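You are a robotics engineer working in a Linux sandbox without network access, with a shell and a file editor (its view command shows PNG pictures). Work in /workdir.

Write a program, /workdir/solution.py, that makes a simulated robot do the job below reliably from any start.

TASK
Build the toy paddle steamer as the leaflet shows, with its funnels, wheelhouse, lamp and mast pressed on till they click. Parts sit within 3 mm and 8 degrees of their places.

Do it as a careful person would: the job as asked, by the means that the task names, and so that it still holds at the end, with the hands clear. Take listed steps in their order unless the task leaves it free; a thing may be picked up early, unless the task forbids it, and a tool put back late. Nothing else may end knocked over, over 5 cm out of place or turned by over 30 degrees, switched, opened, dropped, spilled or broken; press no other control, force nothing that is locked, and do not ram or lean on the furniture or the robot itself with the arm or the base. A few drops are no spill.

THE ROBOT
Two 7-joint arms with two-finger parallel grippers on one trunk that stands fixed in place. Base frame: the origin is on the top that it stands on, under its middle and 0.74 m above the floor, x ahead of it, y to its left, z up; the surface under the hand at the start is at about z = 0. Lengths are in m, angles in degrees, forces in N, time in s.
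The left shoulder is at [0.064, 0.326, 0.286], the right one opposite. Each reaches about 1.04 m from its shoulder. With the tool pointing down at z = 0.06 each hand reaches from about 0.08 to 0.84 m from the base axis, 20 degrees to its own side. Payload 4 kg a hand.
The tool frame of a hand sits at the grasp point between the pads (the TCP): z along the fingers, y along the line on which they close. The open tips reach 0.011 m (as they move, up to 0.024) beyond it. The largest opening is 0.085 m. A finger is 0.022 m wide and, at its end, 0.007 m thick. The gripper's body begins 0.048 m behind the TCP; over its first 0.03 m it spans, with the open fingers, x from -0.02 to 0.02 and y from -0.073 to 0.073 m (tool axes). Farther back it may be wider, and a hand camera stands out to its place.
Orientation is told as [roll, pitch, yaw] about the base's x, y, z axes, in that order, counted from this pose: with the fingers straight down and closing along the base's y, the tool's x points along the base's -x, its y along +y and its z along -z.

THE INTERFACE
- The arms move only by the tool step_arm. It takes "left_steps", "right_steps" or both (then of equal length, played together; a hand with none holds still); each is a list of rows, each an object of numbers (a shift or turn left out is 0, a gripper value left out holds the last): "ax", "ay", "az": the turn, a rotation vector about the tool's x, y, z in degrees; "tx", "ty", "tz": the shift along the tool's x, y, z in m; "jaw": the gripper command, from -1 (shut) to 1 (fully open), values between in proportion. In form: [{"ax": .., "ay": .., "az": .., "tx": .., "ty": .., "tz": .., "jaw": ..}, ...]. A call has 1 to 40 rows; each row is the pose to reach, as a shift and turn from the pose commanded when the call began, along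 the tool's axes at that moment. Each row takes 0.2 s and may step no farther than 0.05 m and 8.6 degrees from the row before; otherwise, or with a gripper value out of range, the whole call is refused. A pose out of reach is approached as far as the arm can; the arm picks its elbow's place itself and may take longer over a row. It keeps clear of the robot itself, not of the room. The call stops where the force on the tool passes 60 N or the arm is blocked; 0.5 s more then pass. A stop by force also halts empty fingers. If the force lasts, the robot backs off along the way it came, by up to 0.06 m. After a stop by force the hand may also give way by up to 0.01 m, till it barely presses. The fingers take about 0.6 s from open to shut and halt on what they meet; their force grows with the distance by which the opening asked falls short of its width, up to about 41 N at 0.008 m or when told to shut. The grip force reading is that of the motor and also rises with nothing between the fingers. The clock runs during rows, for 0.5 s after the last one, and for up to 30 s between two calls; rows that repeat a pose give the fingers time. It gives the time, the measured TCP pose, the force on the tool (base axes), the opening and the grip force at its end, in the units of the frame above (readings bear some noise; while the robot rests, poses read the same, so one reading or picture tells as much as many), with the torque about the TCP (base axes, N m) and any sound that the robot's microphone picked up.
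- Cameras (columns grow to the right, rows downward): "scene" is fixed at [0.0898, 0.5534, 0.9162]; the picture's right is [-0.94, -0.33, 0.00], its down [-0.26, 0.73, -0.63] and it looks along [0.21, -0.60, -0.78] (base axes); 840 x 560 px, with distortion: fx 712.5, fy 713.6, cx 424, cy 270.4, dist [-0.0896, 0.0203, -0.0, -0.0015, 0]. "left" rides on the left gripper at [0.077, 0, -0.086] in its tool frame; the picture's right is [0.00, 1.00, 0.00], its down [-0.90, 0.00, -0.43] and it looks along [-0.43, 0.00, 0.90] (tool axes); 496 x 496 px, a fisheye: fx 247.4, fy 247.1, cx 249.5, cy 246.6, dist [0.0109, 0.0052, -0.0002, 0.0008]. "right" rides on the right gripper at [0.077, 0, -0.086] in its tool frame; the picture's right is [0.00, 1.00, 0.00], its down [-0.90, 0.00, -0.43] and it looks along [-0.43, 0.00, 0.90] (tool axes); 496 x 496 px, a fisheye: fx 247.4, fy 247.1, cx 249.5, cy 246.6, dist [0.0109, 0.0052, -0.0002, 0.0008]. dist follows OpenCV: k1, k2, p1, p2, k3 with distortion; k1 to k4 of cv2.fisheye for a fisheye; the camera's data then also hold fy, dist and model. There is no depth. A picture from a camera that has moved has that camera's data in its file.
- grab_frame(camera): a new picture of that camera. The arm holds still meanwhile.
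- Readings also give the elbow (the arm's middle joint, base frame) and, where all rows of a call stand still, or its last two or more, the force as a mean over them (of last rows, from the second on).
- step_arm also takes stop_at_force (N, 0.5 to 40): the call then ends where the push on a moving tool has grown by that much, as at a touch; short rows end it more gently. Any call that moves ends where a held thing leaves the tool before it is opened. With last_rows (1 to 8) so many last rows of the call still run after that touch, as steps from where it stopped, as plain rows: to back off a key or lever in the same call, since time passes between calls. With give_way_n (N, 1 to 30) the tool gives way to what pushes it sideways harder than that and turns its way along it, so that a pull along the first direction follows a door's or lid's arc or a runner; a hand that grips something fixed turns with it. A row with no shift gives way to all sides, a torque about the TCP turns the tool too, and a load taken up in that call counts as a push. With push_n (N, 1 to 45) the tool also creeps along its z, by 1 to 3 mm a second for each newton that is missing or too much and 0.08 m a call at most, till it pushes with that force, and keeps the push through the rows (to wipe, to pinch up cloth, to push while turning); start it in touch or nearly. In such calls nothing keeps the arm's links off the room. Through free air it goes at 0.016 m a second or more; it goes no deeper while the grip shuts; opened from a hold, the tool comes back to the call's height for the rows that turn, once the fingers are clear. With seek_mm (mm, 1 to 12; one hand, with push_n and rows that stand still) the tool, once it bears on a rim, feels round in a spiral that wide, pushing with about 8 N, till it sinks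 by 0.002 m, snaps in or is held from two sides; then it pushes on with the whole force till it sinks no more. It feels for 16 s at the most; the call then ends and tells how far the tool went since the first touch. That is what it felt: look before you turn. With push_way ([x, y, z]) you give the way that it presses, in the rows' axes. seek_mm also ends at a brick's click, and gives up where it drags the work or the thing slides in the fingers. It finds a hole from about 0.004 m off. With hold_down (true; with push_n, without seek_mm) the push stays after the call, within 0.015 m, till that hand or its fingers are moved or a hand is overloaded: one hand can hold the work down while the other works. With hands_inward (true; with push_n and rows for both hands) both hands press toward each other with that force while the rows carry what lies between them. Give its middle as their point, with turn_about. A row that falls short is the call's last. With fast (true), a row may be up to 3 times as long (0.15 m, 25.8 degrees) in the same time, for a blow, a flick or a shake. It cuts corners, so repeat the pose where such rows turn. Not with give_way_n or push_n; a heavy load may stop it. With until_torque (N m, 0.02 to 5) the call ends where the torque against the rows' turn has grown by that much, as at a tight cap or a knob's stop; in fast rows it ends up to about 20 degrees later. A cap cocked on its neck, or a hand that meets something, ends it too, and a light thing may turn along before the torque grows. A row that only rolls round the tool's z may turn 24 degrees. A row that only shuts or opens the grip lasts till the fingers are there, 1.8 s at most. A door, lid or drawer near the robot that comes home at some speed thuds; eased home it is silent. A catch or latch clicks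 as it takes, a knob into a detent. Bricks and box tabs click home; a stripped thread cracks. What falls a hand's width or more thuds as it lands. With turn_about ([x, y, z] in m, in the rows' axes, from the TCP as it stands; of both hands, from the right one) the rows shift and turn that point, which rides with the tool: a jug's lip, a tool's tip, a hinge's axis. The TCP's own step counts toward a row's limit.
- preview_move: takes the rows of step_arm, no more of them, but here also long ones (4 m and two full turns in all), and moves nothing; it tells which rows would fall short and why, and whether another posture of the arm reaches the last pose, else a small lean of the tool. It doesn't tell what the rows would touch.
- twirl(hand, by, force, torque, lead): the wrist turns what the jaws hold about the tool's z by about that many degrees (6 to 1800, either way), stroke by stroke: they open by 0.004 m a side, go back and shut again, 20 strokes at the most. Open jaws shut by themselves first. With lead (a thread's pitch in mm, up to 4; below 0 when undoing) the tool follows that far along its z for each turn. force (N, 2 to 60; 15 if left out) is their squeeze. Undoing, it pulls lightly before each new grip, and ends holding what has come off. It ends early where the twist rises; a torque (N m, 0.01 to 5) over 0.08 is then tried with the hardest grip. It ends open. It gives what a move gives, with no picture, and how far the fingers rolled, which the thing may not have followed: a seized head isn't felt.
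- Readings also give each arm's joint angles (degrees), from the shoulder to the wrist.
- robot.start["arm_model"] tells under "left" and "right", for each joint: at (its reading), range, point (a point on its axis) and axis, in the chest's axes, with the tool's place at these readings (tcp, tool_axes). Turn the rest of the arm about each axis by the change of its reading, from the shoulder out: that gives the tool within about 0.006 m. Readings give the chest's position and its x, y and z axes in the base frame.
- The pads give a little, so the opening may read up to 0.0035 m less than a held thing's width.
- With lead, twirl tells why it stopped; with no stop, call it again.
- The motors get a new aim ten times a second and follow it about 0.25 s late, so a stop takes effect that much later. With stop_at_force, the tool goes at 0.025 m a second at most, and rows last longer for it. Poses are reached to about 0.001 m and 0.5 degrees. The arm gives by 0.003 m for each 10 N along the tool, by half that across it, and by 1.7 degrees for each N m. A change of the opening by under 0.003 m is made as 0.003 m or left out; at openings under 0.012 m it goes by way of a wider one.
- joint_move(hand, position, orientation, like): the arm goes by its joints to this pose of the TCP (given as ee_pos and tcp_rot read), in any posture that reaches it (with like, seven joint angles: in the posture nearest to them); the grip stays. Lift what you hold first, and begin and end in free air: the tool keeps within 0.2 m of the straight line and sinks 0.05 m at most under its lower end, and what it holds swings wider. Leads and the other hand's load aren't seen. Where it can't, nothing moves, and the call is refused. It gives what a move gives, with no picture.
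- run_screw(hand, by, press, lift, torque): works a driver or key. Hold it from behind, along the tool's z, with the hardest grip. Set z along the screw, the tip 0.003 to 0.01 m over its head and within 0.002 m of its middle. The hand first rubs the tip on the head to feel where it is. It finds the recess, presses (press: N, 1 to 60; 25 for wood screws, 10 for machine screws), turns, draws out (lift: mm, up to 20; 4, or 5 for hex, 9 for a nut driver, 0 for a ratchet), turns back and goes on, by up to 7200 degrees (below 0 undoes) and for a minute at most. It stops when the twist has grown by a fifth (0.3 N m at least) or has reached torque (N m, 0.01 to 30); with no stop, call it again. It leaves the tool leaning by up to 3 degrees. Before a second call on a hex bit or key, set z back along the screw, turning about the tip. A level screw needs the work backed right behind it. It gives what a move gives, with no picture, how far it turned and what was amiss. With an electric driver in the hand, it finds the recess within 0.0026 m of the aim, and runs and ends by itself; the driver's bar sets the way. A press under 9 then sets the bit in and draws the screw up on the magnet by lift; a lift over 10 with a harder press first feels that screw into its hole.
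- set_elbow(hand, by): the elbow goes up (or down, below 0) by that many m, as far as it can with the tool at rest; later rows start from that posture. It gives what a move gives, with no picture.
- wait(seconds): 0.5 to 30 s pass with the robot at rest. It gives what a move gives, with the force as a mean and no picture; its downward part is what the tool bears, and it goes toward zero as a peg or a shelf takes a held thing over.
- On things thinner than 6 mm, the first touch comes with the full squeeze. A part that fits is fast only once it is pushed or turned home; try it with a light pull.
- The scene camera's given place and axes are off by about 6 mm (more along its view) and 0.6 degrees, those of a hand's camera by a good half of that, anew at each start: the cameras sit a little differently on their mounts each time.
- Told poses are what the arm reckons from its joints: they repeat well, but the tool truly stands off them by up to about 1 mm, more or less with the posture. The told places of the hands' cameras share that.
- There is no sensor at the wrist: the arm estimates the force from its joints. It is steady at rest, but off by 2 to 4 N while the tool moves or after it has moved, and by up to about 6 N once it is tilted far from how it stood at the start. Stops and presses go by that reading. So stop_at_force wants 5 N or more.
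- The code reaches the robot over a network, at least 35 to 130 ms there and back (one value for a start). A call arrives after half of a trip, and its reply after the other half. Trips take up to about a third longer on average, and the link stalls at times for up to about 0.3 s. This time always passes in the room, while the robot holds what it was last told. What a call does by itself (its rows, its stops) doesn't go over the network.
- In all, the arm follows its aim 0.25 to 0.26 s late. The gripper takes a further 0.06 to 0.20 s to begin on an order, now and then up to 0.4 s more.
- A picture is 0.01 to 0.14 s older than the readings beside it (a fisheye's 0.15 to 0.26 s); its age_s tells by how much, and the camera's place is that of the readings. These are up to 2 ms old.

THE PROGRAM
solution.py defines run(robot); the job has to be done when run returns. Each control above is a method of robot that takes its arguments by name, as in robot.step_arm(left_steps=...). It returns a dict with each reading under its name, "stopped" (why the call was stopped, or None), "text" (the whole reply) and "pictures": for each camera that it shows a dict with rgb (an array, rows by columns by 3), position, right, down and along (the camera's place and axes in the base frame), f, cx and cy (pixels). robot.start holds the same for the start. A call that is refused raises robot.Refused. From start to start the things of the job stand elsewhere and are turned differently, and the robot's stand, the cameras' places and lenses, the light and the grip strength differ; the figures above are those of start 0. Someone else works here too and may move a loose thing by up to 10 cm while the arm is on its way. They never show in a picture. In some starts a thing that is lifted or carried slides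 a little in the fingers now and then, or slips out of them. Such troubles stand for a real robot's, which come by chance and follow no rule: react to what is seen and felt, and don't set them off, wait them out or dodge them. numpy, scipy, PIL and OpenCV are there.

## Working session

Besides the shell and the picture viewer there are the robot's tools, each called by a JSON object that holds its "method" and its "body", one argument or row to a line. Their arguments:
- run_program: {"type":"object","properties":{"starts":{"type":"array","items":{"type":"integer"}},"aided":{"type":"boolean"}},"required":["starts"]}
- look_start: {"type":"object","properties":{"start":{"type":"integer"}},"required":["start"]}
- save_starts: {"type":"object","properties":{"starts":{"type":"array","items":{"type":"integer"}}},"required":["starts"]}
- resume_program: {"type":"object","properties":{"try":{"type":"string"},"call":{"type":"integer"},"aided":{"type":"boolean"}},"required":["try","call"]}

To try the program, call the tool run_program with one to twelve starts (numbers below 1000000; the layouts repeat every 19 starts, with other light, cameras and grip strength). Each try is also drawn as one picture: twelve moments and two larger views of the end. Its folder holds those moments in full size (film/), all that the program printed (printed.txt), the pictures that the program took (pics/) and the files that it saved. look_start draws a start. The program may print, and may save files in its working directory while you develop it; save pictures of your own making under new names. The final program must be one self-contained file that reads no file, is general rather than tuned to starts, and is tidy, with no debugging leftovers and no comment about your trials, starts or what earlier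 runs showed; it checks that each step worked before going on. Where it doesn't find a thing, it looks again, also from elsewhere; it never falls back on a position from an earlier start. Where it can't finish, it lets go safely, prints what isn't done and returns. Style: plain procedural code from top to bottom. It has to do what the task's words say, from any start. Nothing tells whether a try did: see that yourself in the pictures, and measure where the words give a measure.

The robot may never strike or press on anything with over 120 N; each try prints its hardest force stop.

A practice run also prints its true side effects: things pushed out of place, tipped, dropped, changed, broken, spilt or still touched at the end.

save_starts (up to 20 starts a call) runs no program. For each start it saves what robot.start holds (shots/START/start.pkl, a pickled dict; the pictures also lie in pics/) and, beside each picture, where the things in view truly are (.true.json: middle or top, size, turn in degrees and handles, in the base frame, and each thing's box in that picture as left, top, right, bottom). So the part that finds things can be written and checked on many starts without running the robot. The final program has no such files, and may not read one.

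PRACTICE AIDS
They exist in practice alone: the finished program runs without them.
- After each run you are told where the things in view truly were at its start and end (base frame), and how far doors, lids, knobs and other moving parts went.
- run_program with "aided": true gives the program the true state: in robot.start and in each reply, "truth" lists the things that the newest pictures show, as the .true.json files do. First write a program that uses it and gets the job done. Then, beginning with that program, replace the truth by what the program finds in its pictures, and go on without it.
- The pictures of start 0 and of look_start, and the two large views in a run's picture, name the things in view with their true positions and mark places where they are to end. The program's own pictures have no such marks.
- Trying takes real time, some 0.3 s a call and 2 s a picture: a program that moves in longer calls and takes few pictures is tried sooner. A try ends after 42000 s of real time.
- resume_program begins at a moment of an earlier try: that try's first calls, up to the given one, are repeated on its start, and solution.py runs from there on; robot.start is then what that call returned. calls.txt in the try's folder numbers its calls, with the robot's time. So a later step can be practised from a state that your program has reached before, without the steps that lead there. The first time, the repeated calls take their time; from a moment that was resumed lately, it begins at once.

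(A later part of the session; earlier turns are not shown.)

{"method": "run_program", "body": {
  "starts": [140,141,142,143,144,145,146,147,148,149]
}}

```text
start 140: the program ran to its end; ended at 1650 s after 606 calls; force stops 0; side effects: none; picture: runs/036_start140/film.png
truly, at the start (base frame, m): paddle wheel axle middle [0.218, 0.177, 0.033], turned -81.0 degrees; main deck middle [0.455, -0.025, 0.025], turned -90.0 degrees; boat saloon middle [0.25, -0.02, 0.022], turned -90.0 degrees; upper deck middle [0.272, -0.307, 0.018], turned -151.0 degrees; funnel top middle [0.32, 0.285, 0.015], turned 43.0 degrees; funnel top middle [0.64, -0.313, 0.006], turned -173.0 degrees; wheelhouse roof middle [0.385, 0.347, 0.011], turned 41.0 degrees; lifeboat middle [0.255, -0.132, 0.016], turned -173.0 degrees; lifebuoy ring middle [0.255, 0.11, 0.014], turned -90.0 degrees; lifebuoy ring middle [0.34, -0.213, 0.014], turned 11.0 degrees; cargo barrel middle [0.431, -0.378, 0.019], turned -91.0 degrees; boat flag middle [0.501, -0.333, 0.019], turned 101.0 degrees; boat funnel middle [0.378, 0.149, 0.021], turned -88.0 degrees; boat funnel middle [0.461, -0.21, 0.021], turned 102.0 degrees; boat wheelhouse middle [0.487, 0.166, 0.024], turned 108.0 degrees; boat lamp middle [0.273, 0.338, 0.017], turned -60.0 degrees
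truly, at the end (base frame, m): paddle wheel axle middle [0.357, -0.005, 0.041], turned -91.0 degrees; main deck middle [0.356, -0.023, 0.065], turned -90.0 degrees; boat saloon middle [0.356, -0.003, 0.072], turned -90.0 degrees; upper deck middle [0.356, -0.003, 0.094], turned -90.0 degrees; funnel top middle [0.356, 0.018, 0.137], turned 37.0 degrees; funnel top middle [0.356, -0.026, 0.137], turned 7.0 degrees; wheelhouse roof middle [0.356, -0.059, 0.125], turned -166.0 degrees; lifeboat middle [0.303, -0.048, 0.024], turned -54.0 degrees; lifebuoy ring middle [0.255, 0.11, 0.014], turned -90.0 degrees; lifebuoy ring middle [0.34, -0.213, 0.014], turned 11.0 degrees; cargo barrel middle [0.431, -0.378, 0.019], turned -91.0 degrees; boat flag middle [0.501, -0.333, 0.019], turned 101.0 degrees; boat funnel middle [0.356, 0.018, 0.117], turned -164.0 degrees; boat funnel middle [0.356, -0.026, 0.117], turned -135.0 degrees; boat wheelhouse middle [0.356, -0.059, 0.116], turned -89.0 degrees; boat lamp middle [0.273, 0.338, 0.017], turned -60.0 degrees
Not done: lifeboat not fitted, lamp not fitted, orange ring not fitted, white ring not fitted, barrel not fitted, mast not fitted, flag not fitted

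start 141: the program ran to its end; ended at 2688 s after 1049 calls; force stops 0; side effects: none; picture: runs/036_start141/film.png
truly, at the start (base frame, m): paddle wheel axle middle [0.201, 0.202, 0.037], turned 55.0 degrees; main deck middle [0.405, -0.025, 0.025], turned -90.0 degrees; boat saloon middle [0.2, -0.02, 0.022], turned -90.0 degrees; upper deck middle [0.24, -0.331, 0.018], turned 110.0 degrees; funnel top middle [0.523, 0.256, 0.006], turned 33.0 degrees; funnel top middle [0.377, -0.385, 0.013], turned 128.0 degrees; wheelhouse roof middle [0.199, 0.318, 0.014], turned 147.0 degrees; lifeboat middle [0.205, -0.155, 0.016], turned -90.0 degrees; lifebuoy ring middle [0.226, 0.082, 0.014], turned 118.0 degrees; lifebuoy ring middle [0.237, -0.212, 0.014], turned 4.0 degrees; cargo barrel middle [0.454, -0.297, 0.019], turned 136.0 degrees; boat flag middle [0.508, -0.287, 0.01], turned -7.0 degrees; boat funnel middle [0.355, 0.162, 0.021], turned -60.0 degrees; boat funnel middle [0.374, -0.214, 0.021], turned 164.0 degrees; boat wheelhouse middle [0.335, 0.229, 0.024], turned 76.0 degrees; boat lamp middle [0.254, 0.355, 0.008], turned 172.0 degrees
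truly, at the end (base frame, m): paddle wheel axle middle [0.305, -0.002, 0.041], turned -90.0 degrees; main deck middle [0.305, -0.021, 0.065], turned -89.0 degrees; boat saloon middle [0.304, -0.002, 0.072], turned -89.0 degrees; upper deck middle [0.305, -0.002, 0.094], turned -89.0 degrees; funnel top middle [0.304, 0.019, 0.137], turned 84.0 degrees; funnel top middle [0.305, -0.024, 0.137], turned -77.0 degrees; wheelhouse roof middle [0.306, -0.057, 0.125], turned -116.0 degrees; lifeboat middle [0.303, 0.054, 0.101], turned -90.0 degrees; lifebuoy ring middle [0.303, 0.09, 0.064], turned 11.0 degrees; lifebuoy ring middle [0.302, 0.09, 0.073], turned -175.0 degrees; cargo barrel middle [0.306, -0.099, 0.069], turned 50.0 degrees; boat flag middle [0.363, -0.163, 0.014], turned -27.0 degrees; boat funnel middle [0.305, 0.02, 0.117], turned -15.0 degrees; boat funnel middle [0.305, -0.024, 0.117], turned -178.0 degrees; boat wheelhouse middle [0.306, -0.058, 0.116], turned -89.0 degrees; boat lamp middle [0.306, -0.058, 0.139], turned -38.0 degrees
Not done: flag not fitted

start 142: the program ran to its end; ended at 1780 s after 721 calls; force stops 0; side effects: none; picture: runs/036_start142/film.png
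truly, at the start (base frame, m): paddle wheel axle middle [0.23, 0.195, 0.037], turned -90.0 degrees; main deck middle [0.405, -0.025, 0.025], turned -90.0 degrees; boat saloon middle [0.205, 0.017, 0.022], turned 102.0 degrees; upper deck middle [0.14, -0.243, 0.016], turned -180.0 degrees; funnel top middle [0.521, 0.245, 0.006], turned 120.0 degrees; funnel top middle [0.447, -0.329, 0.015], turned -90.0 degrees; wheelhouse roof middle [0.224, 0.335, 0.014], turned 71.0 degrees; lifeboat middle [0.401, -0.223, 0.016], turned 49.0 degrees; lifebuoy ring middle [0.205, 0.11, 0.014], turned -90.0 degrees; lifebuoy ring middle [0.259, -0.23, 0.014], turned -131.0 degrees; cargo barrel middle [0.174, -0.119, 0.019], turned -93.0 degrees; boat flag middle [0.339, -0.403, 0.01], turned 177.0 degrees; boat funnel middle [0.337, 0.146, 0.021], turned -92.0 degrees; boat funnel middle [0.346, -0.198, 0.021], turned 156.0 degrees; boat wheelhouse middle [0.36, 0.247, 0.024], turned 149.0 degrees; boat lamp middle [0.451, 0.247, 0.017], turned 62.0 degrees
truly, at the end (base frame, m): paddle wheel axle middle [0.305, -0.004, 0.041], turned -90.0 degrees; main deck middle [0.305, -0.023, 0.065], turned -90.0 degrees; boat saloon middle [0.305, -0.003, 0.072], turned -90.0 degrees; upper deck middle [0.305, -0.003, 0.094], turned -90.0 degrees; funnel top middle [0.305, 0.018, 0.137], turned -10.0 degrees; funnel top middle [0.305, -0.026, 0.137], turned 38.0 degrees; wheelhouse roof middle [0.305, -0.059, 0.125], turned 165.0 degrees; lifeboat middle [0.305, 0.053, 0.101], turned 90.0 degrees; lifebuoy ring middle [0.305, 0.089, 0.064], turned -110.0 degrees; lifebuoy ring middle [0.305, 0.089, 0.073], turned 108.0 degrees; cargo barrel middle [0.305, -0.101, 0.069], turned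 -176.0 degrees; boat flag middle [0.339, -0.403, 0.01], turned 177.0 degrees; boat funnel middle [0.305, 0.019, 0.117], turned -150.0 degrees; boat funnel middle [0.305, -0.025, 0.117], turned -165.0 degrees; boat wheelhouse middle [0.304, -0.059, 0.116], turned -90.0 degrees; boat lamp middle [0.304, -0.059, 0.139], turned 67.0 degrees
Not done: mast not fitted, flag not fitted

start 143: the program ran to its end; ended at 2369 s after 900 calls; force stops 0; side effects: none; picture: runs/036_start143/film.png
truly, at the start (base frame, m): paddle wheel axle middle [0.276, 0.206, 0.037], turned -96.0 degrees; main deck middle [0.405, -0.025, 0.025], turned -90.0 degrees; boat saloon middle [0.228, 0.005, 0.022], turned -94.0 degrees; upper deck middle [0.267, -0.324, 0.018], turned 146.0 degrees; funnel top middle [0.463, 0.278, 0.012], turned 45.0 degrees; funnel top middle [0.168, -0.084, 0.015], turned -17.0 degrees; wheelhouse roof middle [0.317, 0.346, 0.011], turned -171.0 degrees; lifeboat middle [0.205, -0.155, 0.016], turned -90.0 degrees; lifebuoy ring middle [0.229, 0.1, 0.014], turned -6.0 degrees; lifebuoy ring middle [0.326, -0.206, 0.014], turned 23.0 degrees; cargo barrel middle [0.569, -0.255, 0.01], turned 48.0 degrees; boat flag middle [0.112, -0.248, 0.01], turned -67.0 degrees; boat funnel middle [0.37, 0.143, 0.021], turned -114.0 degrees; boat funnel middle [0.391, -0.214, 0.021], turned 163.0 degrees; boat wheelhouse middle [0.559, 0.291, 0.015], turned -58.0 degrees; boat lamp middle [0.44, 0.191, 0.017], turned -87.0 degrees
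truly, at the end (base frame, m): paddle wheel axle middle [0.305, -0.003, 0.041], turned -90.0 degrees; main deck middle [0.305, -0.022, 0.065], turned -90.0 degrees; boat saloon middle [0.306, -0.002, 0.072], turned -90.0 degrees; upper deck middle [0.305, -0.002, 0.094], turned -89.0 degrees; funnel top middle [0.305, -0.025, 0.137], turned -138.0 degrees; funnel top middle [0.304, 0.019, 0.137], turned -86.0 degrees; wheelhouse roof middle [0.307, -0.058, 0.125], turned -165.0 degrees; lifeboat middle [0.304, 0.054, 0.101], turned -90.0 degrees; lifebuoy ring middle [0.305, 0.089, 0.064], turned -90.0 degrees; lifebuoy ring middle [0.305, 0.089, 0.073], turned -17.0 degrees; cargo barrel middle [0.306, -0.1, 0.069], turned 81.0 degrees; boat flag middle [0.235, -0.197, 0.014], turned 170.0 degrees; boat funnel middle [0.305, 0.019, 0.117], turned -44.0 degrees; boat funnel middle [0.305, -0.025, 0.117], turned -153.0 degrees; boat wheelhouse middle [0.306, -0.058, 0.116], turned -88.0 degrees; boat lamp middle [0.306, -0.058, 0.139], turned -59.0 degrees
Not done: flag not fitted

start 144: the program ran to its end; ended at 2044 s after 794 calls; force stops 0; side effects: none; picture: runs/036_start144/film.png
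truly, at the start (base frame, m): paddle wheel axle middle [0.176, 0.25, 0.037], turned -148.0 degrees; main deck middle [0.407, -0.048, 0.025], turned -84.0 degrees; boat saloon middle [0.2, -0.02, 0.022], turned -90.0 degrees; upper deck middle [0.225, -0.282, 0.018], turned -174.0 degrees; funnel top middle [0.341, 0.354, 0.006], turned 44.0 degrees; funnel top middle [0.148, -0.362, 0.012], turned 92.0 degrees; wheelhouse roof middle [0.469, 0.272, 0.01], turned -115.0 degrees; lifeboat middle [0.206, -0.18, 0.016], turned 84.0 degrees; lifebuoy ring middle [0.215, 0.119, 0.014], turned -33.0 degrees; lifebuoy ring middle [0.233, -0.116, 0.014], turned -163.0 degrees; cargo barrel middle [0.281, -0.392, 0.01], turned 42.0 degrees; boat flag middle [0.468, -0.39, 0.01], turned 3.0 degrees; boat funnel middle [0.403, 0.14, 0.021], turned 61.0 degrees; boat funnel middle [0.375, -0.214, 0.021], turned -50.0 degrees; boat wheelhouse middle [0.347, 0.21, 0.024], turned 136.0 degrees; boat lamp middle [0.403, 0.194, 0.017], turned 91.0 degrees
truly, at the end (base frame, m): paddle wheel axle middle [0.305, -0.003, 0.041], turned 88.0 degrees; main deck middle [0.304, -0.022, 0.065], turned -89.0 degrees; boat saloon middle [0.304, -0.003, 0.072], turned -90.0 degrees; upper deck middle [0.304, -0.003, 0.094], turned -90.0 degrees; funnel top middle [0.304, 0.018, 0.137], turned 115.0 degrees; funnel top middle [0.304, -0.025, 0.137], turned 53.0 degrees; wheelhouse roof middle [0.304, -0.058, 0.125], turned -180.0 degrees; lifeboat middle [0.303, 0.053, 0.101], turned 90.0 degrees; lifebuoy ring middle [0.303, 0.089, 0.064], turned -51.0 degrees; lifebuoy ring middle [0.303, 0.089, 0.073], turned -67.0 degrees; cargo barrel middle [0.305, -0.101, 0.069], turned 57.0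 degrees; boat flag middle [0.469, -0.21, 0.015], turned 161.0 degrees; boat funnel middle [0.305, 0.019, 0.117], turned -165.0 degrees; boat funnel middle [0.305, -0.025, 0.117], turned 170.0 degrees; boat wheelhouse middle [0.304, -0.059, 0.116], turned -90.0 degrees; boat lamp middle [0.304, -0.059, 0.139], turned -177.0 degrees
Not done: flag not fitted

start 145: the program ran to its end; ended at 1859 s after 771 calls; force stops 0; side effects: none; picture: runs/036_start145/film.png
truly, at the start (base frame, m): paddle wheel axle middle [0.487, 0.304, 0.033], turned 139.0 degrees; main deck middle [0.405, -0.025, 0.025], turned -90.0 degrees; boat saloon middle [0.2, -0.02, 0.022], turned -90.0 degrees; upper deck middle [0.183, -0.216, 0.018], turned -172.0 degrees; funnel top middle [0.332, 0.241, 0.015], turned 114.0 degrees; funnel top middle [0.461, -0.364, 0.012], turned -106.0 degrees; wheelhouse roof middle [0.171, 0.205, 0.014], turned -79.0 degrees; lifeboat middle [0.196, -0.132, 0.016], turned 23.0 degrees; lifebuoy ring middle [0.205, 0.11, 0.014], turned -90.0 degrees; lifebuoy ring middle [0.388, -0.212, 0.014], turned 39.0 degrees; cargo barrel middle [0.27, -0.325, 0.019], turned -94.0 degrees; boat flag middle [0.433, -0.405, 0.01], turned -180.0 degrees; boat funnel middle [0.37, 0.136, 0.021], turned -76.0 degrees; boat funnel middle [0.3, -0.209, 0.021], turned -117.0 degrees; boat wheelhouse middle [0.202, 0.345, 0.024], turned 96.0 degrees; boat lamp middle [0.448, 0.151, 0.017], turned -78.0 degrees
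truly, at the end (base frame, m): paddle wheel axle middle [0.306, -0.004, 0.041], turned 90.0 degrees; main deck middle [0.306, -0.024, 0.065], turned -90.0 degrees; boat saloon middle [0.306, -0.004, 0.072], turned -90.0 degrees; upper deck middle [0.306, -0.005, 0.094], turned -91.0 degrees; funnel top middle [0.305, 0.017, 0.137], turned 97.0 degrees; funnel top middle [0.305, -0.027, 0.137], turned -21.0 degrees; wheelhouse roof middle [0.306, -0.061, 0.125], turned 50.0 degrees; lifeboat middle [0.307, 0.051, 0.101], turned -91.0 degrees; lifebuoy ring middle [0.306, 0.088, 0.064], turned -106.0 degrees; lifebuoy ring middle [0.307, 0.088, 0.073], turned -91.0 degrees; cargo barrel middle [0.306, -0.101, 0.069], turned 171.0 degrees; boat flag middle [0.433, -0.405, 0.01], turned -180.0 degrees; boat funnel middle [0.305, 0.018, 0.117], turned -113.0 degrees; boat funnel middle [0.305, -0.026, 0.117], turned -75.0 degrees; boat wheelhouse middle [0.305, -0.061, 0.116], turned -91.0 degrees; boat lamp middle [0.305, -0.061, 0.139], turned -66.0 degrees
Not done: mast not fitted, flag not fitted

start 146: the program ran to its end; ended at 1608 s after 678 calls; force stops 0; side effects: none; picture: runs/036_start146/film.png
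truly, at the start (base frame, m): paddle wheel axle middle [0.454, 0.284, 0.037], turned -4.0 degrees; main deck middle [0.405, -0.025, 0.025], turned -90.0 degrees; boat saloon middle [0.195, 0.062, 0.022], turned -60.0 degrees; upper deck middle [0.202, -0.316, 0.018], turned 79.0 degrees; funnel top middle [0.159, 0.268, 0.015], turned -170.0 degrees; funnel top middle [0.439, -0.194, 0.015], turned -2.0 degrees; wheelhouse roof middle [0.263, 0.319, 0.014], turned -7.0 degrees; lifeboat middle [0.205, -0.155, 0.016], turned -90.0 degrees; lifebuoy ring middle [0.241, 0.162, 0.014], turned -151.0 degrees; lifebuoy ring middle [0.296, -0.22, 0.014], turned -102.0 degrees; cargo barrel middle [0.531, -0.367, 0.01], turned 17.0 degrees; boat flag middle [0.401, -0.394, 0.01], turned -3.0 degrees; boat funnel middle [0.326, 0.147, 0.021], turned 167.0 degrees; boat funnel middle [0.368, -0.204, 0.021], turned 78.0 degrees; boat wheelhouse middle [0.355, 0.259, 0.024], turned 162.0 degrees; boat lamp middle [0.129, 0.192, 0.008], turned 106.0 degrees
truly, at the end (base frame, m): paddle wheel axle middle [0.305, -0.003, 0.041], turned -91.0 degrees; main deck middle [0.304, -0.023, 0.065], turned -90.0 degrees; boat saloon middle [0.306, -0.003, 0.072], turned 90.0 degrees; upper deck middle [0.306, -0.003, 0.094], turned -90.0 degrees; funnel top middle [0.306, -0.025, 0.137], turned 136.0 degrees; funnel top middle [0.306, 0.019, 0.137], turned 9.0 degrees; wheelhouse roof middle [0.307, -0.059, 0.125], turned 79.0 degrees; lifeboat middle [0.306, 0.054, 0.101], turned -90.0 degrees; lifebuoy ring middle [0.305, 0.089, 0.064], turned 153.0 degrees; lifebuoy ring middle [0.305, 0.089, 0.073], turned -145.0 degrees; cargo barrel middle [0.305, -0.101, 0.069], turned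 -74.0 degrees; boat flag middle [0.305, -0.122, 0.129], turned -91.0 degrees; boat funnel middle [0.305, 0.019, 0.117], turned -30.0 degrees; boat funnel middle [0.305, -0.025, 0.117], turned -149.0 degrees; boat wheelhouse middle [0.306, -0.059, 0.116], turned -90.0 degrees; boat lamp middle [0.306, -0.059, 0.139], turned -88.0 degrees
The steamer is built.

start 147: the program ran to its end; ended at 2721 s after 1083 calls; force stops 0; side effects: none; picture: runs/036_start147/film.png
truly, at the start (base frame, m): paddle wheel axle middle [0.182, 0.188, 0.033], turned -27.0 degrees; main deck middle [0.455, -0.025, 0.025], turned -90.0 degrees; boat saloon middle [0.25, -0.02, 0.022], turned -90.0 degrees; upper deck middle [0.21, -0.255, 0.018], turned -21.0 degrees; funnel top middle [0.56, 0.254, 0.006], turned 128.0 degrees; funnel top middle [0.413, -0.294, 0.015], turned 44.0 degrees; wheelhouse roof middle [0.284, 0.328, 0.014], turned 145.0 degrees; lifeboat middle [0.254, -0.133, 0.016], turned -119.0 degrees; lifebuoy ring middle [0.286, 0.079, 0.014], turned -52.0 degrees; lifebuoy ring middle [0.32, -0.22, 0.014], turned -90.0 degrees; cargo barrel middle [0.365, -0.39, 0.01], turned -22.0 degrees; boat flag middle [0.233, -0.37, 0.019], turned 85.0 degrees; boat funnel middle [0.392, 0.187, 0.021], turned 122.0 degrees; boat funnel middle [0.441, -0.227, 0.021], turned 160.0 degrees; boat wheelhouse middle [0.419, 0.297, 0.024], turned -144.0 degrees; boat lamp middle [0.21, 0.303, 0.017], turned 1.0 degrees
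truly, at the end (base frame, m): paddle wheel axle middle [0.357, -0.001, 0.041], turned -91.0 degrees; main deck middle [0.355, -0.02, 0.065], turned -90.0 degrees; boat saloon middle [0.356, 0.0, 0.072], turned -89.0 degrees; upper deck middle [0.356, 0.0, 0.094], turned -90.0 degrees; funnel top middle [0.355, 0.021, 0.137], turned 10.0 degrees; funnel top middle [0.356, -0.022, 0.137], turned 82.0 degrees; wheelhouse roof middle [0.357, -0.055, 0.125], turned -137.0 degrees; lifeboat middle [0.356, 0.057, 0.101], turned -90.0 degrees; lifebuoy ring middle [0.355, 0.092, 0.064], turned 49.0 degrees; lifebuoy ring middle [0.355, 0.092, 0.073], turned 87.0 degrees; cargo barrel middle [0.356, -0.097, 0.069], turned -7.0 degrees; boat flag middle [0.424, -0.18, 0.014], turned -153.0 degrees; boat funnel middle [0.355, 0.022, 0.117], turned -15.0 degrees; boat funnel middle [0.356, -0.022, 0.117], turned 162.0 degrees; boat wheelhouse middle [0.357, -0.056, 0.116], turned -90.0 degrees; boat lamp middle [0.357, -0.056, 0.139], turned -150.0 degrees
Not done: flag not fitted

start 148: the program ran to its end; ended at 1770 s after 760 calls; force stops 0; side effects: none; picture: runs/036_start148/film.png
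truly, at the start (base frame, m): paddle wheel axle middle [0.2, 0.23, 0.037], turned -103.0 degrees; main deck middle [0.405, -0.025, 0.025], turned -90.0 degrees; boat saloon middle [0.2, -0.02, 0.022], turned -90.0 degrees; upper deck middle [0.272, -0.298, 0.018], turned 161.0 degrees; funnel top middle [0.386, 0.252, 0.015], turned 4.0 degrees; funnel top middle [0.573, -0.289, 0.006], turned 128.0 degrees; wheelhouse roof middle [0.599, 0.274, 0.005], turned -130.0 degrees; lifeboat middle [0.268, -0.198, 0.016], turned 88.0 degrees; lifebuoy ring middle [0.328, 0.144, 0.014], turned -26.0 degrees; lifebuoy ring middle [0.33, -0.218, 0.014], turned 171.0 degrees; cargo barrel middle [0.178, -0.11, 0.019], turned -146.0 degrees; boat flag middle [0.115, -0.269, 0.01], turned 178.0 degrees; boat funnel middle [0.218, 0.07, 0.021], turned 54.0 degrees; boat funnel middle [0.409, -0.212, 0.021], turned 35.0 degrees; boat wheelhouse middle [0.175, 0.317, 0.024], turned 79.0 degrees; boat lamp middle [0.444, 0.23, 0.017], turned -136.0 degrees
truly, at the end (base frame, m): paddle wheel axle middle [0.306, -0.004, 0.041], turned -90.0 degrees; main deck middle [0.305, -0.024, 0.065], turned -90.0 degrees; boat saloon middle [0.305, -0.004, 0.072], turned -89.0 degrees; upper deck middle [0.305, -0.005, 0.094], turned -89.0 degrees; funnel top middle [0.304, 0.017, 0.137], turned -20.0 degrees; funnel top middle [0.305, -0.027, 0.137], turned 158.0 degrees; wheelhouse roof middle [0.305, -0.061, 0.125], turned 161.0 degrees; lifeboat middle [0.303, 0.05, 0.101], turned 90.0 degrees; lifebuoy ring middle [0.304, 0.087, 0.064], turned -49.0 degrees; lifebuoy ring middle [0.303, 0.087, 0.073], turned 26.0 degrees; cargo barrel middle [0.306, -0.102, 0.069], turned 84.0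 degrees; boat flag middle [0.306, -0.123, 0.129], turned -89.0 degrees; boat funnel middle [0.305, 0.017, 0.117], turned -45.0 degrees; boat funnel middle [0.305, -0.027, 0.117], turned -150.0 degrees; boat wheelhouse middle [0.305, -0.061, 0.116], turned -89.0 degrees; boat lamp middle [0.305, -0.061, 0.139], turned -60.0 degrees
The steamer is built.

start 149: the program ran to its end; ended at 2409 s after 931 calls; force stops 0; side effects: none; picture: runs/036_start149/film.png
truly, at the start (base frame, m): paddle wheel axle middle [0.306, 0.208, 0.037], turned 85.0 degrees; main deck middle [0.405, -0.025, 0.025], turned -90.0 degrees; boat saloon middle [0.2, -0.02, 0.022], turned -90.0 degrees; upper deck middle [0.2, -0.275, 0.018], turned -90.0 degrees; funnel top middle [0.227, 0.354, 0.006], turned 170.0 degrees; funnel top middle [0.312, -0.294, 0.015], turned 6.0 degrees; wheelhouse roof middle [0.186, 0.215, 0.014], turned -103.0 degrees; lifeboat middle [0.205, -0.155, 0.016], turned -90.0 degrees; lifebuoy ring middle [0.21, 0.086, 0.014], turned 176.0 degrees; lifebuoy ring middle [0.27, -0.22, 0.014], turned -90.0 degrees; cargo barrel middle [0.096, -0.239, 0.01], turned -71.0 degrees; boat flag middle [0.366, -0.372, 0.019], turned 104.0 degrees; boat funnel middle [0.283, 0.138, 0.021], turned 10.0 degrees; boat funnel middle [0.315, -0.19, 0.021], turned 179.0 degrees; boat wheelhouse middle [0.445, 0.255, 0.024], turned -2.0 degrees; boat lamp middle [0.485, 0.303, 0.008], turned -59.0 degrees
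truly, at the end (base frame, m): paddle wheel axle middle [0.304, -0.004, 0.041], turned -91.0 degrees; main deck middle [0.305, -0.024, 0.065], turned -90.0 degrees; boat saloon middle [0.306, -0.004, 0.072], turned -90.0 degrees; upper deck middle [0.306, -0.004, 0.094], turned -90.0 degrees; funnel top middle [0.304, -0.027, 0.137], turned -117.0 degrees; funnel top middle [0.304, 0.017, 0.137], turned -31.0 degrees; wheelhouse roof middle [0.306, -0.06, 0.125], turned 30.0 degrees; lifeboat middle [0.305, 0.052, 0.101], turned -91.0 degrees; lifebuoy ring middle [0.305, 0.088, 0.064], turned 160.0 degrees; lifebuoy ring middle [0.305, 0.088, 0.073], turned 160.0 degrees; cargo barrel middle [0.305, -0.102, 0.069], turned 140.0 degrees; boat flag middle [0.335, -0.276, 0.014], turned 66.0 degrees; boat funnel middle [0.305, 0.017, 0.117], turned 0.0 degrees; boat funnel middle [0.305, -0.027, 0.117], turned 180.0 degrees; boat wheelhouse middle [0.306, -0.06, 0.116], turned -90.0 degrees; boat lamp middle [0.306, -0.06, 0.139], turned -75.0 degrees
Not done: flag not fitted
```

```bash
cd /workdir && cat dev/lg.sh dev/dr.py dev/at.py dev/rp.py; for s in 144 149; do echo == $s; awk '/^STEP 17/,0' runs/036_start$s/log.txt | grep -v "look_over_table\|  travel\| park \|raise_elbow\|look_across" | cut -c1-170 | uniq -c -w 22 | head -50; done
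```

```text
# lg.sh run step lines [skip]
awk "/STEP $2 /,0" /workdir/runs/$1/log.txt | grep -v " press \| take \|raise_elbow\|look_across\|set_fingers\| rise \|forget mast\|line_up\| down \|set_down [0-9]" | grep -v "\(travel\|park\).*el[0-9]*$" | sed 's/[0-9]*s\/[0-9]* //; s/ el[0-9]*//; s/  */ /g' | cut -c1-190 | tail -n +${4:-1} | head -$3
# dr.py glob : per step, drops and effort
import glob,sys,re
for f in sorted(glob.glob(f'/workdir/runs/{sys.argv[1]}/log.txt')):
    s=open(f).read();out=[]
    for b in s.split('STEP ')[1:]:
        h=b.split(' call')[0];n=lambda k:b.count(k)
        if h.startswith('0'): out.append('axle '+','.join(re.findall(r'axle offset (\S+)',b)));continue
        tags=[f'{t}{n(k)}' for t,k in (('D','!DROP'),('sv','!survey'),('af','!start_afresh'),('lean','leant'),('blk','blocked'),('60N','passed its limit'),('tip','!press_with'),('cF',' False ')) if n(k)]+([f'short{n("  short")}'] if n('  short')>1 else [])+([f'held{n("  held")}'] if n('  held')>3 else [])
        if tags: out.append(h+':'+' '.join(tags))
    print(f.split('/')[-2][-3:],' | '.join(out))
# at.py run:x:y:z:half[:from:to] ... : best recent pictures of a spot
exec(open('/workdir/dev/rp.py').read())
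ims=[]
for a in sys.argv[1:]:
    run,*q=a.split(':');q=list(map(float,q));c=np.array(q[:3])*MM;T=Tape(run,0)
    ks=[k for k in sorted(T.pics) if q[4]<=k<=q[5]] if len(q)>4 else sorted(T.pics)[-16:]
    vs=[T.view(k) for k in ks];P=c+np.random.default_rng(0).uniform(-1,1,(40,3))*q[3]*MM*[.6,.6,.1];got=[]
    for _ in range(4):
        v=max(vs,key=lambda v:in_sight(v,v['told'],P,[]).mean()/length(v['told'][:3,3]-c)*min([1]+[angle(v['told'][:3,3]-c,g['told'][:3,3]-c)/45 for g in got]));got.append(v)
        ims.append(zoom(v,v['told'],c,q[3]*MM,340,run[-3:]+' '+str(v['call'])))
sheet(ims,4,'pics/a.png')
exec(open('/workdir/dev/lib.py').read());exec(open('/workdir/dev/wrap.py').read());OFFLINE=True;UNTIL=99;time.sleep=lambda s:0
class Refused(Exception): pass
class Tape:
    Refused=Refused
    def __init__(s,run,n=0):
        s.dir=glob.glob(f'/workdir/runs/{run}')[0];s.rec=pickle.load(open(s.dir+'/rec.pkl','rb'));s.n=n;s.start=s.reading(n)
        fs=[f for f in sorted(glob.glob(s.dir+'/pics/*.png'),key=lambda f:int(f.split('/')[-1].split('_')[0])) if '/000_' not in f];ks=sorted(k for k in s.rec if s.rec[k][0]=='grab_frame')
        s.pics=dict(zip(ks,fs)) if min(s.rec)==1 else dict(zip(ks[::-1],fs[::-1]))
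    def reading(s,n):
        for k in range(n,0,-1):
            if k in s.rec and not isinstance(s.rec[k][1],str) and 'clock' in s.rec[k][1] and 'left_ee_pos' in s.rec[k][1]: return s.rec[k][1]
        return pickle.load(open(s.dir+'/start.pkl','rb'))
    def reply(s,n):
        out=s.rec[n][1]
        if isinstance(out,str): raise Refused(out)
        return dict(out,pictures={c:dict(p,rgb=cv2.imread(s.pics[n])[...,::-1]) for c,p in out['pictures'].items()})
    def view(s,n):
        (h,p),=s.reply(n)['pictures'].items();return dict(view_of(p,h,s.reading(n)),call=n)
    def cell(s,n): return undump(open(f'{s.dir}/cell{n}.pkl','rb').read(),Spy(s,n),s.pics)
    def __getattr__(s,name):
        def f(**k):
            s.n+=1
            if s.n not in s.rec or s.rec[s.n][0]!=name or s.n>STOP: print('tape ends',s.n,name);raise SystemExit
            return s.reply(s.n)
        return f
STOP=9999
def replay(run,n,stop):
    global STOP;STOP=stop;T=Tape(run,n);cell=T.cell(n)
    try:
        while 1:
            if not do_step(cell,len(cell['boat'])): break
    except SystemExit: pass
    return T,cell
def pic(cell,v,t,half=None,n=400,things=None,c=None):
    cam=v.get('camera',camera_of(cell,v))
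    return zoom(v,cam,centre_of(t) if c is None else c,half or shape_of(t['kind'])['radius']*1.3,n,v.get('call',''),[edge_points(v,cam,q,cell['things']+[t]) for q in ([t] if things is None else things)])
def raw(v): return np.clip(v['rgb']*1.15,0,255).astype('uint8')
import re
def first(run):
    T=Tape(run,0);n=min(int(re.findall(r'cell(\d+)',f)[0]) for f in glob.glob(T.dir+'/cell*.pkl'));p,T.pics=T.pics,{};c=T.cell(n);T.pics=p
    return T,c,[T.view(k) for k in sorted(p) if k<=n][-12:]
def surveyed(run,step,k=0):
    """cell at a step's start, less the step's part, and the views of its k-th new survey"""
    b=[b for b in open(f'/workdir/runs/{run}/log.txt').read().split('STEP ')[1:] if int(b.split()[0])==step][0]
    n=int(re.findall(r'call (\d+)',b)[0]);T=Tape(run,n);cell=T.cell(n);m=int(re.findall(r'\n +(\d+) ',b.split('!survey_again')[k+1])[0])
    ks=[q for q in sorted(T.pics) if q>m][:12];cell['reading']=T.reading(ks[-1]);cell['aims']={h:pose_of(cell,h) for h in HANDS}
    ts=loose_parts(cell,[STEPS[step][0]])
    if ts: cell.update(without(cell,min(ts,key=lambda t:gap(t['pose'],place_of(cell,step))[0])))
    return T,cell,[T.view(q) for q in ks]
def brief(t): return f"{t['kind']} {t['score']:.2f}"+(f" {np.round(centre_of(t)*1e3).astype(int)} up{angle(t['pose'][:3,2],Z):.0f} yaw{heading(t['pose'][:3,0]):.0f}" if 'pose' in t else '')
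== 144
      1 STEP 17 flag call 527 MB 317
      1   plan flag (1.51, 'right', 26, 0, 0) 1.5s
      1     528 1214s/3239 r travel 15 [ 481.7 -389.4   65.5] F [0. 1. 1.] w26.0 el49
      1   close 530 True 0.96 [ 467.1 -389.7   10. ] moved [ 0.   0.5 -0. ] [-0.   0.   0.4]
      1   plan flag (1.02, 'right', 26, 0, 0) 0.6s
      1     531 1221s/3253 r take 2 [ 481.7 -388.5   55.7] F [0. 0. 1.] w26.0 el48
      1     532 1222s/3255 r take 6 [ 480.6 -388.4   29.5] F [ 0.  1. -1.] w26.0 el45
      1     533 1224s/3257 r set_fingers 1 [ 481.4 -387.6   30.7] F [ 1.  0. -0.] w13.2 el45
      1     534 1225s/3259 r take 3 [ 481.5 -388.6   55.1] F [ 1.  2. -2.] w13.2 el46
      1     535 1230s/3271 r travel 24 [ 316.9 -141.   194.8] F [ 1.  1. -0.] w13.2 el61
      1   !DROP flag [ 314.5 -126.6  174.2]
      1     536 1232s/3274 r travel 1 [ 316.6 -141.   194.4] F [ 1.  1. -0.] w25.2 el61
      1     537 1233s/3275 r set_fingers 1 [ 316.6 -141.   194.4] F [ 1.  1. -0.] w30.0 el61
      1     538 1234s/3276 r let_go 4 [ 316.6 -140.5  245. ] F [ 0.  0. -1.] w30.0 el34
      1   !forget flag
      1   !survey_again
      1     539 1241s/3282 l travel 32 [534.8 369.3 270. ] F [-2.  0.  0.] w85.3 el1
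      1     542 1245s/3287 l travel 10 [354.9 329.8 230.1] F [-1.  1.  3.] w85.3 el6
      1     545 1248s/3291 l travel 8 [244.6 249.4 210.2] F [-2. -0.  1.] w85.3 el12
      1     548 1252s/3296 l travel 10 [325.3  78.9 200.3] F [-1. -0.  3.] w85.3 el30
      1     551 1257s/3302 l travel 16 [315.1 109.5 199.9] F [-2. -1.  1.] w85.3 el4
      1     554 1262s/3307 l travel 17 [324.7  79.2 199.7] F [-2.  1.  2.] w85.3 el21
      1     557 1272s/3318 r travel 40 [ 535.3 -310.4  270.6] F [-0.  0.  0.] w85.3 el28
      1     558 1273s/3319 r travel 2 [ 535.1 -310.3  270.6] F [-0.  1.  1.] w85.3 el29
      1     561 1277s/3323 r travel 10 [ 354.6 -270.   230.3] F [0. 0. 0.] w85.3 el1
      1     564 1280s/3327 r travel 8 [ 244.  -190.5  209.1] F [-0.  1. -0.] w85.3 el4
      1     568 1288s/3336 r travel 10 [324.6 -20.8 199.5] F [0. 0. 2.] w85.3 el7
      1     571 1293s/3342 r travel 16 [315.  -50.7 199.9] F [1. 2. 0.] w85.3 el39
      1     574 1298s/3348 r travel 17 [324.9 -20.1 199.1] F [ 0.  1. -0.] w85.3 el80
      1   found 0s 
      1   found 8s flag 0.95 [ 468 -211   16] 98
      1   plan flag None 0.9s
      1   plan flag None 3.3s
      1   plan flag None 1.7s
      1   plan flag None 3.5s
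      1   plan flag None 2.2s
      1   plan flag None 2.4s
      1   plan flag None 1.6s
      1   plan flag None 1.0s
      1   plan flag None 3.5s
      1   plan flag None 1.9s
      1   plan flag None 4.4s
      1   plan flag None 2.2s
      1   plan flag None 2.6s
      1   plan flag None 1.5s
      1   close 580 True 1.12 [ 468.6 -210.4   15.6] moved [-0.2 -0.   0.2] [-0.1 -0.1  1. ]
      1   plan flag None 0.8s
      1   plan flag None 3.2s
      1   plan flag None 1.6s
      1   plan flag None 3.7s
== 149
      1 STEP 17 flag call 651 MB 327
      1   plan flag (1.23, 'right', 26, 7, 7) 0.8s
      1     653 1552s/3990 r travel 19 [ 364.4 -363.2   73.3] F [-0. -1.  0.] w25.3 el21
      1   close 655 True 0.96 [ 365.6 -372.2   19. ] moved [0.7 0.  0. ] [ 0.  -0.  -1.2]
      1   plan flag (0.75, 'right', 26, 7, 7) 0.3s
      1     656 1557s/4002 r take 2 [ 363.8 -363.3   63.9] F [-1.  0.  1.] w25.3 el20
      1     657 1559s/4003 r take 6 [ 364.5 -362.9   38. ] F [-1. -1.  0.] w25.3 el17
      1     658 1560s/4005 r set_fingers 1 [ 364.4 -363.    38.2] F [-1.  0. -0.] w13.1 el15
      1     659 1561s/4006 r take 3 [ 364.1 -361.9   63.8] F [ 0. -0. -1.] w13.1 el18
      1     661 1568s/4018 r travel 10 [ 360.9 -258.6  119.5] F [ 0. -2.  1.] w13.1 el16
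      1   !DROP flag [ 371.2 -260.1  100.9]
      1     662 1569s/4019 r travel 1 [ 360.9 -258.7  119.3] F [-0. -2.  0.] w25.9 el16
      1     663 1570s/4020 r set_fingers 1 [ 360.9 -258.7  119.3] F [-0. -2.  0.] w31.4 el16
      1     664 1572s/4022 r let_go 4 [ 361.3 -259.   169. ] F [ 0. -1. -1.] w31.4 el14
      1   !forget flag
      1   !survey_again
      1     665 1579s/4027 l travel 32 [536.  370.4 269.3] F [-0.  1.  1.] w85.1 el21
      1     668 1583s/4031 l travel 10 [354.6 329.8 230.4] F [-1.  1.  2.] w85.1 el11
      1     671 1586s/4035 l travel 8 [245.4 250.3 210.1] F [-0.  2.  1.] w85.1 el17
      1     674 1590s/4039 l travel 10 [324.9  79.6 199.3] F [-0.  2.  0.] w85.1 el51
      1     677 1595s/4043 l travel 16 [314.8 109.3 199.6] F [-1.  2.  2.] w85.1 el17
      1     680 1600s/4048 l travel 17 [324.7  79.5 199.5] F [-2.  1.  1.] w85.1 el5
      1     683 1607s/4054 r travel 25 [ 534.6 -309.8  269.9] F [-1. -3.  0.] w85.1 el71
      1     686 1610s/4058 r travel 10 [ 354.2 -270.3  229.1] F [ 1. -0.  1.] w85.1 el30
      1     689 1614s/4062 r travel 8 [ 244.4 -190.4  209.7] F [-0. -2.  1.] w85.1 el56
      1     693 1622s/4069 r travel 10 [325.3 -20.7 199.4] F [ 0. -2.  1.] w85.1 el95
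      1     696 1626s/4073 r travel 16 [315.  -50.3 199.8] F [ 0. -1.  1.] w85.1 el43
      1     699 1632s/4078 r travel 17 [325.1 -19.9 200.3] F [ 2. -2. -0.] w85.1 el7
      1   found 0s 
      1   found 9s flag 0.88 [ 335 -277   14] 90
      1   plan flag None 0.9s
      1   plan flag None 4.2s
      1   plan flag None 1.7s
      1   plan flag None 4.9s
      1   plan flag None 1.9s
      1   plan flag None 4.3s
      1   plan flag None 1.9s
      1   plan flag None 1.0s
      1   plan flag None 4.6s
      1   plan flag None 1.8s
      1   plan flag None 5.1s
      1   plan flag None 1.9s
      1   plan flag None 4.2s
      1   plan flag None 1.8s
      1   close 705 True 0.91 [ 334.8 -276.6   14.1] moved [-0.   0.5 -0.6] [0.8 0.8 0.7]
      1   plan flag None 0.9s
      1   plan flag None 4.4s
      1   plan flag None 1.6s
      1   plan flag None 4.6s
      1   plan flag None 1.7s
```

```bash
cd /workdir && python dev/dr.py '036*'; python dev/at.py 036_start144:468:-211:16:30:570:582 036_start149:335:-277:14:30:670:706 036_start140:303:-48:24:50
```

```text
140 10 roof:D1 sv1 | 11 lifeboat:sv6 | axle 1.0
141 1 axle:D1 sv1 | 2 main deck:D1 sv1 | 16 mast:D1 sv5 | 17 flag:D1 sv6 | axle 0.1
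142 8 funnel top:D1 sv1 | 16 mast:D1 sv6 cF1 | axle 0.1
143 8 funnel top:D1 sv1 | 10 roof:D1 sv1 | 12 lamp:held4 | 16 mast:D1 sv1 | 17 flag:D1 sv6 | axle 0.3
144 6 funnel:D1 sv1 | 16 mast:D1 sv1 tip1 | 17 flag:D1 sv6 | axle 0.7
145 5 funnel:D1 sv1 | 15 barrel:sv1 cF1 | 16 mast:D1 sv6 cF2 | axle 0.9
146 3 saloon:D1 sv1 | 8 funnel top:D1 sv1 | 16 mast:D1 sv1 tip1 | 17 flag:D1 sv1 | axle 1.5,0.1
147 6 funnel:D1 sv1 | 7 funnel top:D1 sv1 | 14 white ring:short5 held6 | 16 mast:D1 sv5 tip1 cF3 | 17 flag:D1 sv6 | axle 0.9
148 1 axle:D1 sv1 | 9 wheelhouse:D1 sv1 | 14 white ring:sv1 held6 | 16 mast:D1 sv1 | 17 flag:D1 sv1 | axle 0.4
149 7 funnel top:D1 sv1 | 8 funnel top:D1 sv2 | 16 mast:D1 sv1 | 17 flag:D1 sv6 | axle 1.4,-0.8
```

View /workdir/pics/a.png

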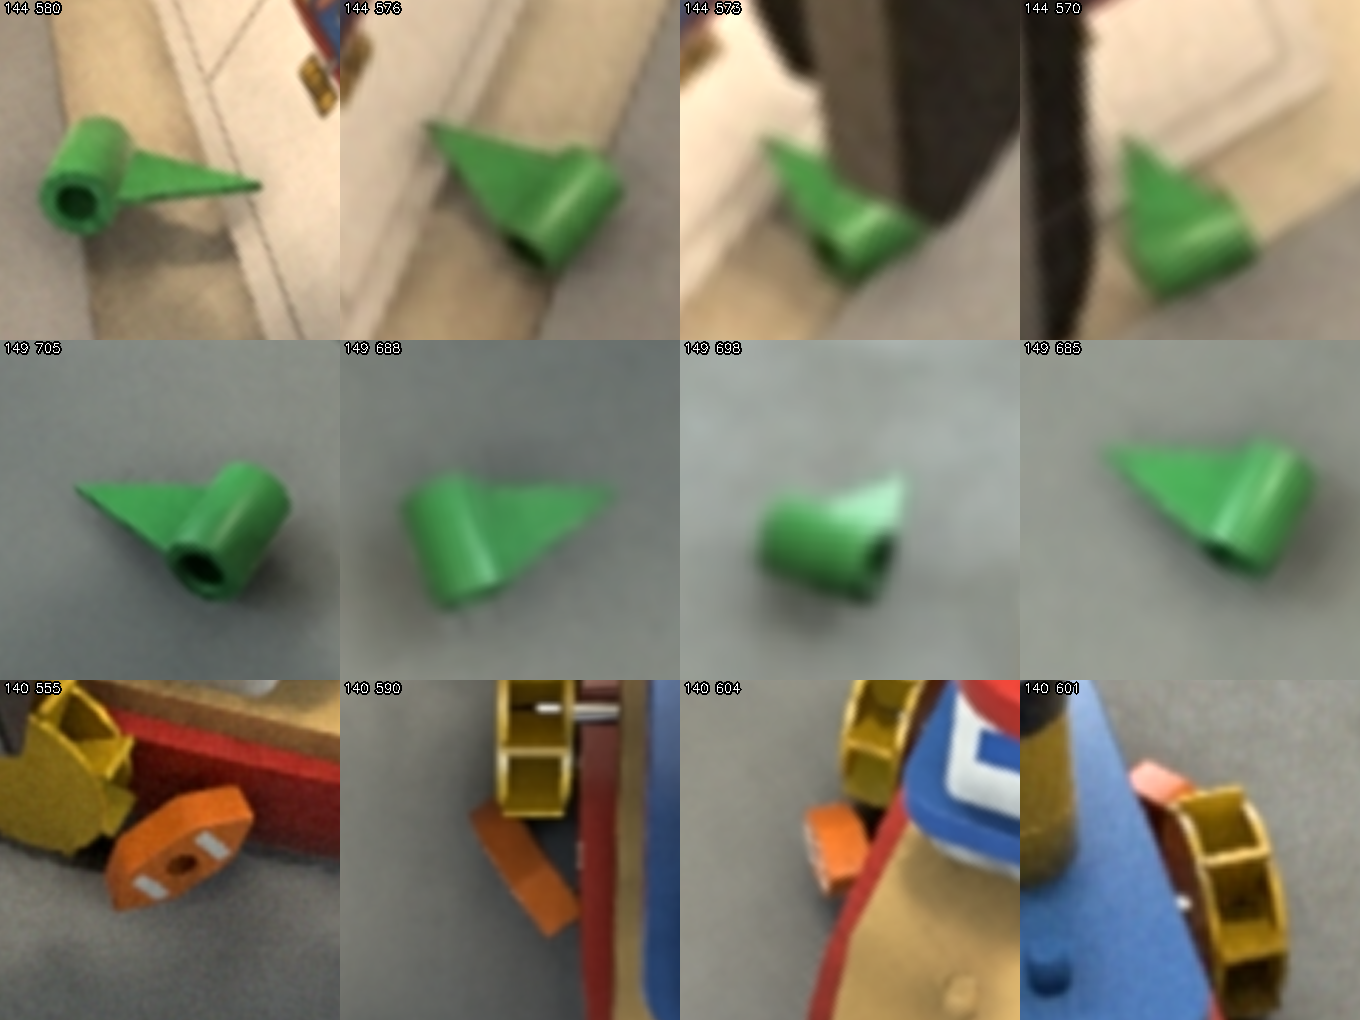

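```bash
cd /workdir && for a in "142 16" "145 16" "140 11"; do set -- $a; echo == $1; bash dev/lg.sh 036_start$1 $2 400 | grep -v "None" | head -24; done
```

```text
== 142
STEP 16 mast call 474 MB 315
 plan mast (0.94, 'right', 22, 0, 0) 1.1s
 close 477 True 0.53 [ 403.7 -279.9 50. ] moved [-0.3 0.5 -0. ] [ 0. -0. 0.]
 plan mast (0.46, 'right', 22, 0, 0) 1.1s
 !DROP mast [ 340.3 -168. 143.6]
 483 r travel 1 [ 340.2 -168.5 167.5] F [ 1. 0. -1.] w22.4 {'heard': 'thud'}
 485 r let_go 4 [ 339.8 -168.8 217.8] F [ 0. 0. -0.] w27.2
 !survey_again
 found 0s 
 found 21s 
 !survey_again
 found 0s 
 found 24s 
 !survey_again
 found 0s 
 found 22s 
 !survey_again
 found 0s 
 found 24s 
 !survey_again
 found 0s 
 found 13s mast 0.58 [ 847 -446 41] 0
 plan mast (3.06, 'right', 22, 22, 23) 0.9s
 close 677 False 0.58 [ 846.8 -445.9 41. ] moved [-0. 0. 0.] [-0. 0. -0.]
== 145
STEP 16 mast call 519 MB 328
 plan mast (0.94, 'right', 22, 0, 0) 1.5s
 close 522 True 0.26 [ 404.9 -280.1 50. ] moved [0. 0.3 0. ] [ 0. -0. 0.]
 plan mast (0.45, 'right', 22, 0, 0) 1.2s
 !DROP mast [ 356.8 -188.2 109.3]
 531 r let_go 4 [ 356.9 -188.5 184.2] F [0. 0. 1.] w27.7
 !survey_again
 found 0s 
 found 22s 
 !survey_again
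 found 0s 
 found 25s 
 !survey_again
 found 0s 
 found 21s 
 !survey_again
 found 0s 
 found 20s 
 !survey_again
 found 0s 
 found 15s mast 0.54 [ 841 -527 41] 0
 plan mast (3.14, 'right', 22, 22, 23) 0.8s
 close 723 False 0.54 [ 840.9 -526.9 41. ] moved [-0. 0. -0.] [0. 0. 0.]
 !survey_again
== 140
STEP 11 lifeboat call 331 MB 318
 plan lifeboat (2.31, 'right', 62, 15, 15) 2.1s
 close 334 True 1.18 [ 254.8 -132. 15.5] moved [ 0.5 0.2 -0. ] [-0. 0. 0.5]
 plan lifeboat (1.81, 'right', 62, 15, 15) 0.6s
 339 r travel 17 [304.6 -51.3 187.5] F [ 0. -1. 0.] w39.3 {'stopped': 'stopped in row 8 (right hand): the held thing left the tool; the commanded pose is now the measured one'}
 341 r let_go 4 [305. -51.7 238.3] F [-0. -0. -1.] w55.3
 !forget lifeboat
 !survey_again
 found 0s 
 found 50s lifeboat 0.64 [310 -58 20] 90; mast 0.79 [ 456 -280 50] 0
 plan lifeboat (6.76, 'left', 62, 15, 15) 16.2s
 !way lifeboat [-24.9 -7. 96.6]
 close 384 True 0.66 [310.4 -44.5 15.5] moved [-11. 11. -1.6] [20.6 88.3 20.6]
 !forget lifeboat
 !survey_again
 found 0s 
 found 37s lifeboat 0.69 [306 -51 20] 90; mast 0.84 [ 456 -280 50] 0
 plan lifeboat (4.21, 'left', 62, 15, 15) 12.7s
 !way lifeboat [-25.1 -6.4 96.6]
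 close 426 True 0.61 [310.1 -44.1 15.5] moved [-11. -3.2 14.1] [21.4 88.1 21.4]
 !forget lifeboat
 !survey_again
 found 0s 
 found 35s lifeboat 0.64 [306 -51 20] 90
```

```bash
cd /workdir && for a in "141 16" "147 16"; do set -- $a; echo == $1; bash dev/lg.sh 036_start$1 $2 400 | grep  "DROP\|found.*mast\|close\|held\|seen" | head -24; done; python dev/at.py 036_start142:340:-168:14:130:485:560 036_start145:357:-188:14:130:531:610
```

```text
== 141
 close 527 True 0.41 [ 404.3 -279.5 50. ] moved [-0.5 -0. 0. ] [ 0. -0. 0.]
 !DROP mast [ 370.2 -207.7 101.9]
 found 18s mast 0.72 [ 371 -208 50] 0
 close 737 True 0.21 [ 371.1 -207.8 50. ] moved [-0.2 -0.2 -0. ] [ 0. -0. 0.]
 held True 0.68 m 0.76 hull [0.1 0.6 0. ] [ 0. -0. -0.2] slid [-2. 0.6 0.8] [ 0. 2.4 -0.5] off [-0. -0.2 21.2] [ 0. -2.5 0. ]
 seen mast True True 0.76 hull [-0. -0.2 0. ] [-0. -0. -0.1] off [-1.7 0.1 -1.4] [ 0. -0.1 0. ]
 close 769 True 1.03 [ 508.3 -286.7 10. ] moved [ 0.5 -0.4 -0. ] [ 0. -0. -3.1]
 !DROP flag [ 382. -147.6 122.8]
 close 822 True 0.92 [ 362.2 -162.3 13.5] moved [-0.2 0.3 0.3] [-0.6 0.9 1.4]
 close 866 True 0.89 [ 361.9 -162.6 12.9] moved [-0.5 -0.2 0.5] [-0.5 1.1 1.6]
 close 910 True 0.84 [ 361.6 -162.6 13.2] moved [-0.9 0.5 0.4] [1.4 1.2 1.1]
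 close 953 True 0.96 [ 362.2 -162.2 13.6] moved [-0.3 0.2 0.4] [-0.1 0.1 1. ]
 close 997 True 0.88 [ 362. -162.4 13.4] moved [-0.5 0.6 0.2] [-0.5 1.2 1.8]
 close 1041 True 0.97 [ 361.9 -162.4 13.2] moved [-0.4 -0.5 0.5] [0.6 0.4 2.3]
== 147
 close 586 True 0.31 [ 454.7 -280. 50. ] moved [-0.5 0.3 0. ] [ 0. -0. -0.]
 !DROP mast [ 355.1 -130. 151. ]
 found 13s mast 0.61 [ 858 -546 41] 0
 close 673 False 0.61 [ 857.5 -545.6 41. ] moved [ 0. -0. 0.] [0. 0. 0.]
 found 17s mast 0.49 [-190 377 41] 0
 close 713 False 0.49 [-189.7 376.7 41. ] moved [0. 0. 0.] [ 0. -0. 0.]
 found 14s mast 0.50 [-186 408 41] 0
 close 757 False 0.5 [-186.1 408.4 41. ] moved [ 0. 0. -0.] [-0. 0. 0.]
 found 14s mast 0.69 [ 356 -131 103] 0
 close 818 True 1.24 [ 232.9 -369.5 19. ] moved [0.6 0.4 0. ] [ 0. -0. 1.4]
 !DROP flag [ 357.1 -191.9 140.3]
 close 868 True 0.94 [ 424.1 -179.7 13.7] moved [ 0.5 -0.1 0.3] [-1.7 -0.4 0.9]
 close 909 True 0.96 [ 423.9 -179.5 13.5] moved [ 0.5 -0.5 0.2] [-2.4 -0.4 0.1]
 close 951 True 0.94 [ 424. -179.4 13.4] moved [ 0.1 -0.1 0.3] [-0.8 -0.2 0.1]
 close 993 True 0.82 [ 423.9 -180. 13.8] moved [ 0.7 -0.1 0.1] [-3.9 -0.7 0.2]
 close 1034 True 0.85 [ 423.9 -179.7 14.2] moved [ 0.6 -0. 0.5] [-4.4 -0.4 0. ]
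 close 1075 True 0.98 [ 424. -179.7 13.4] moved [0.6 0.3 0.5] [-0.7 -0.6 0.8]
```

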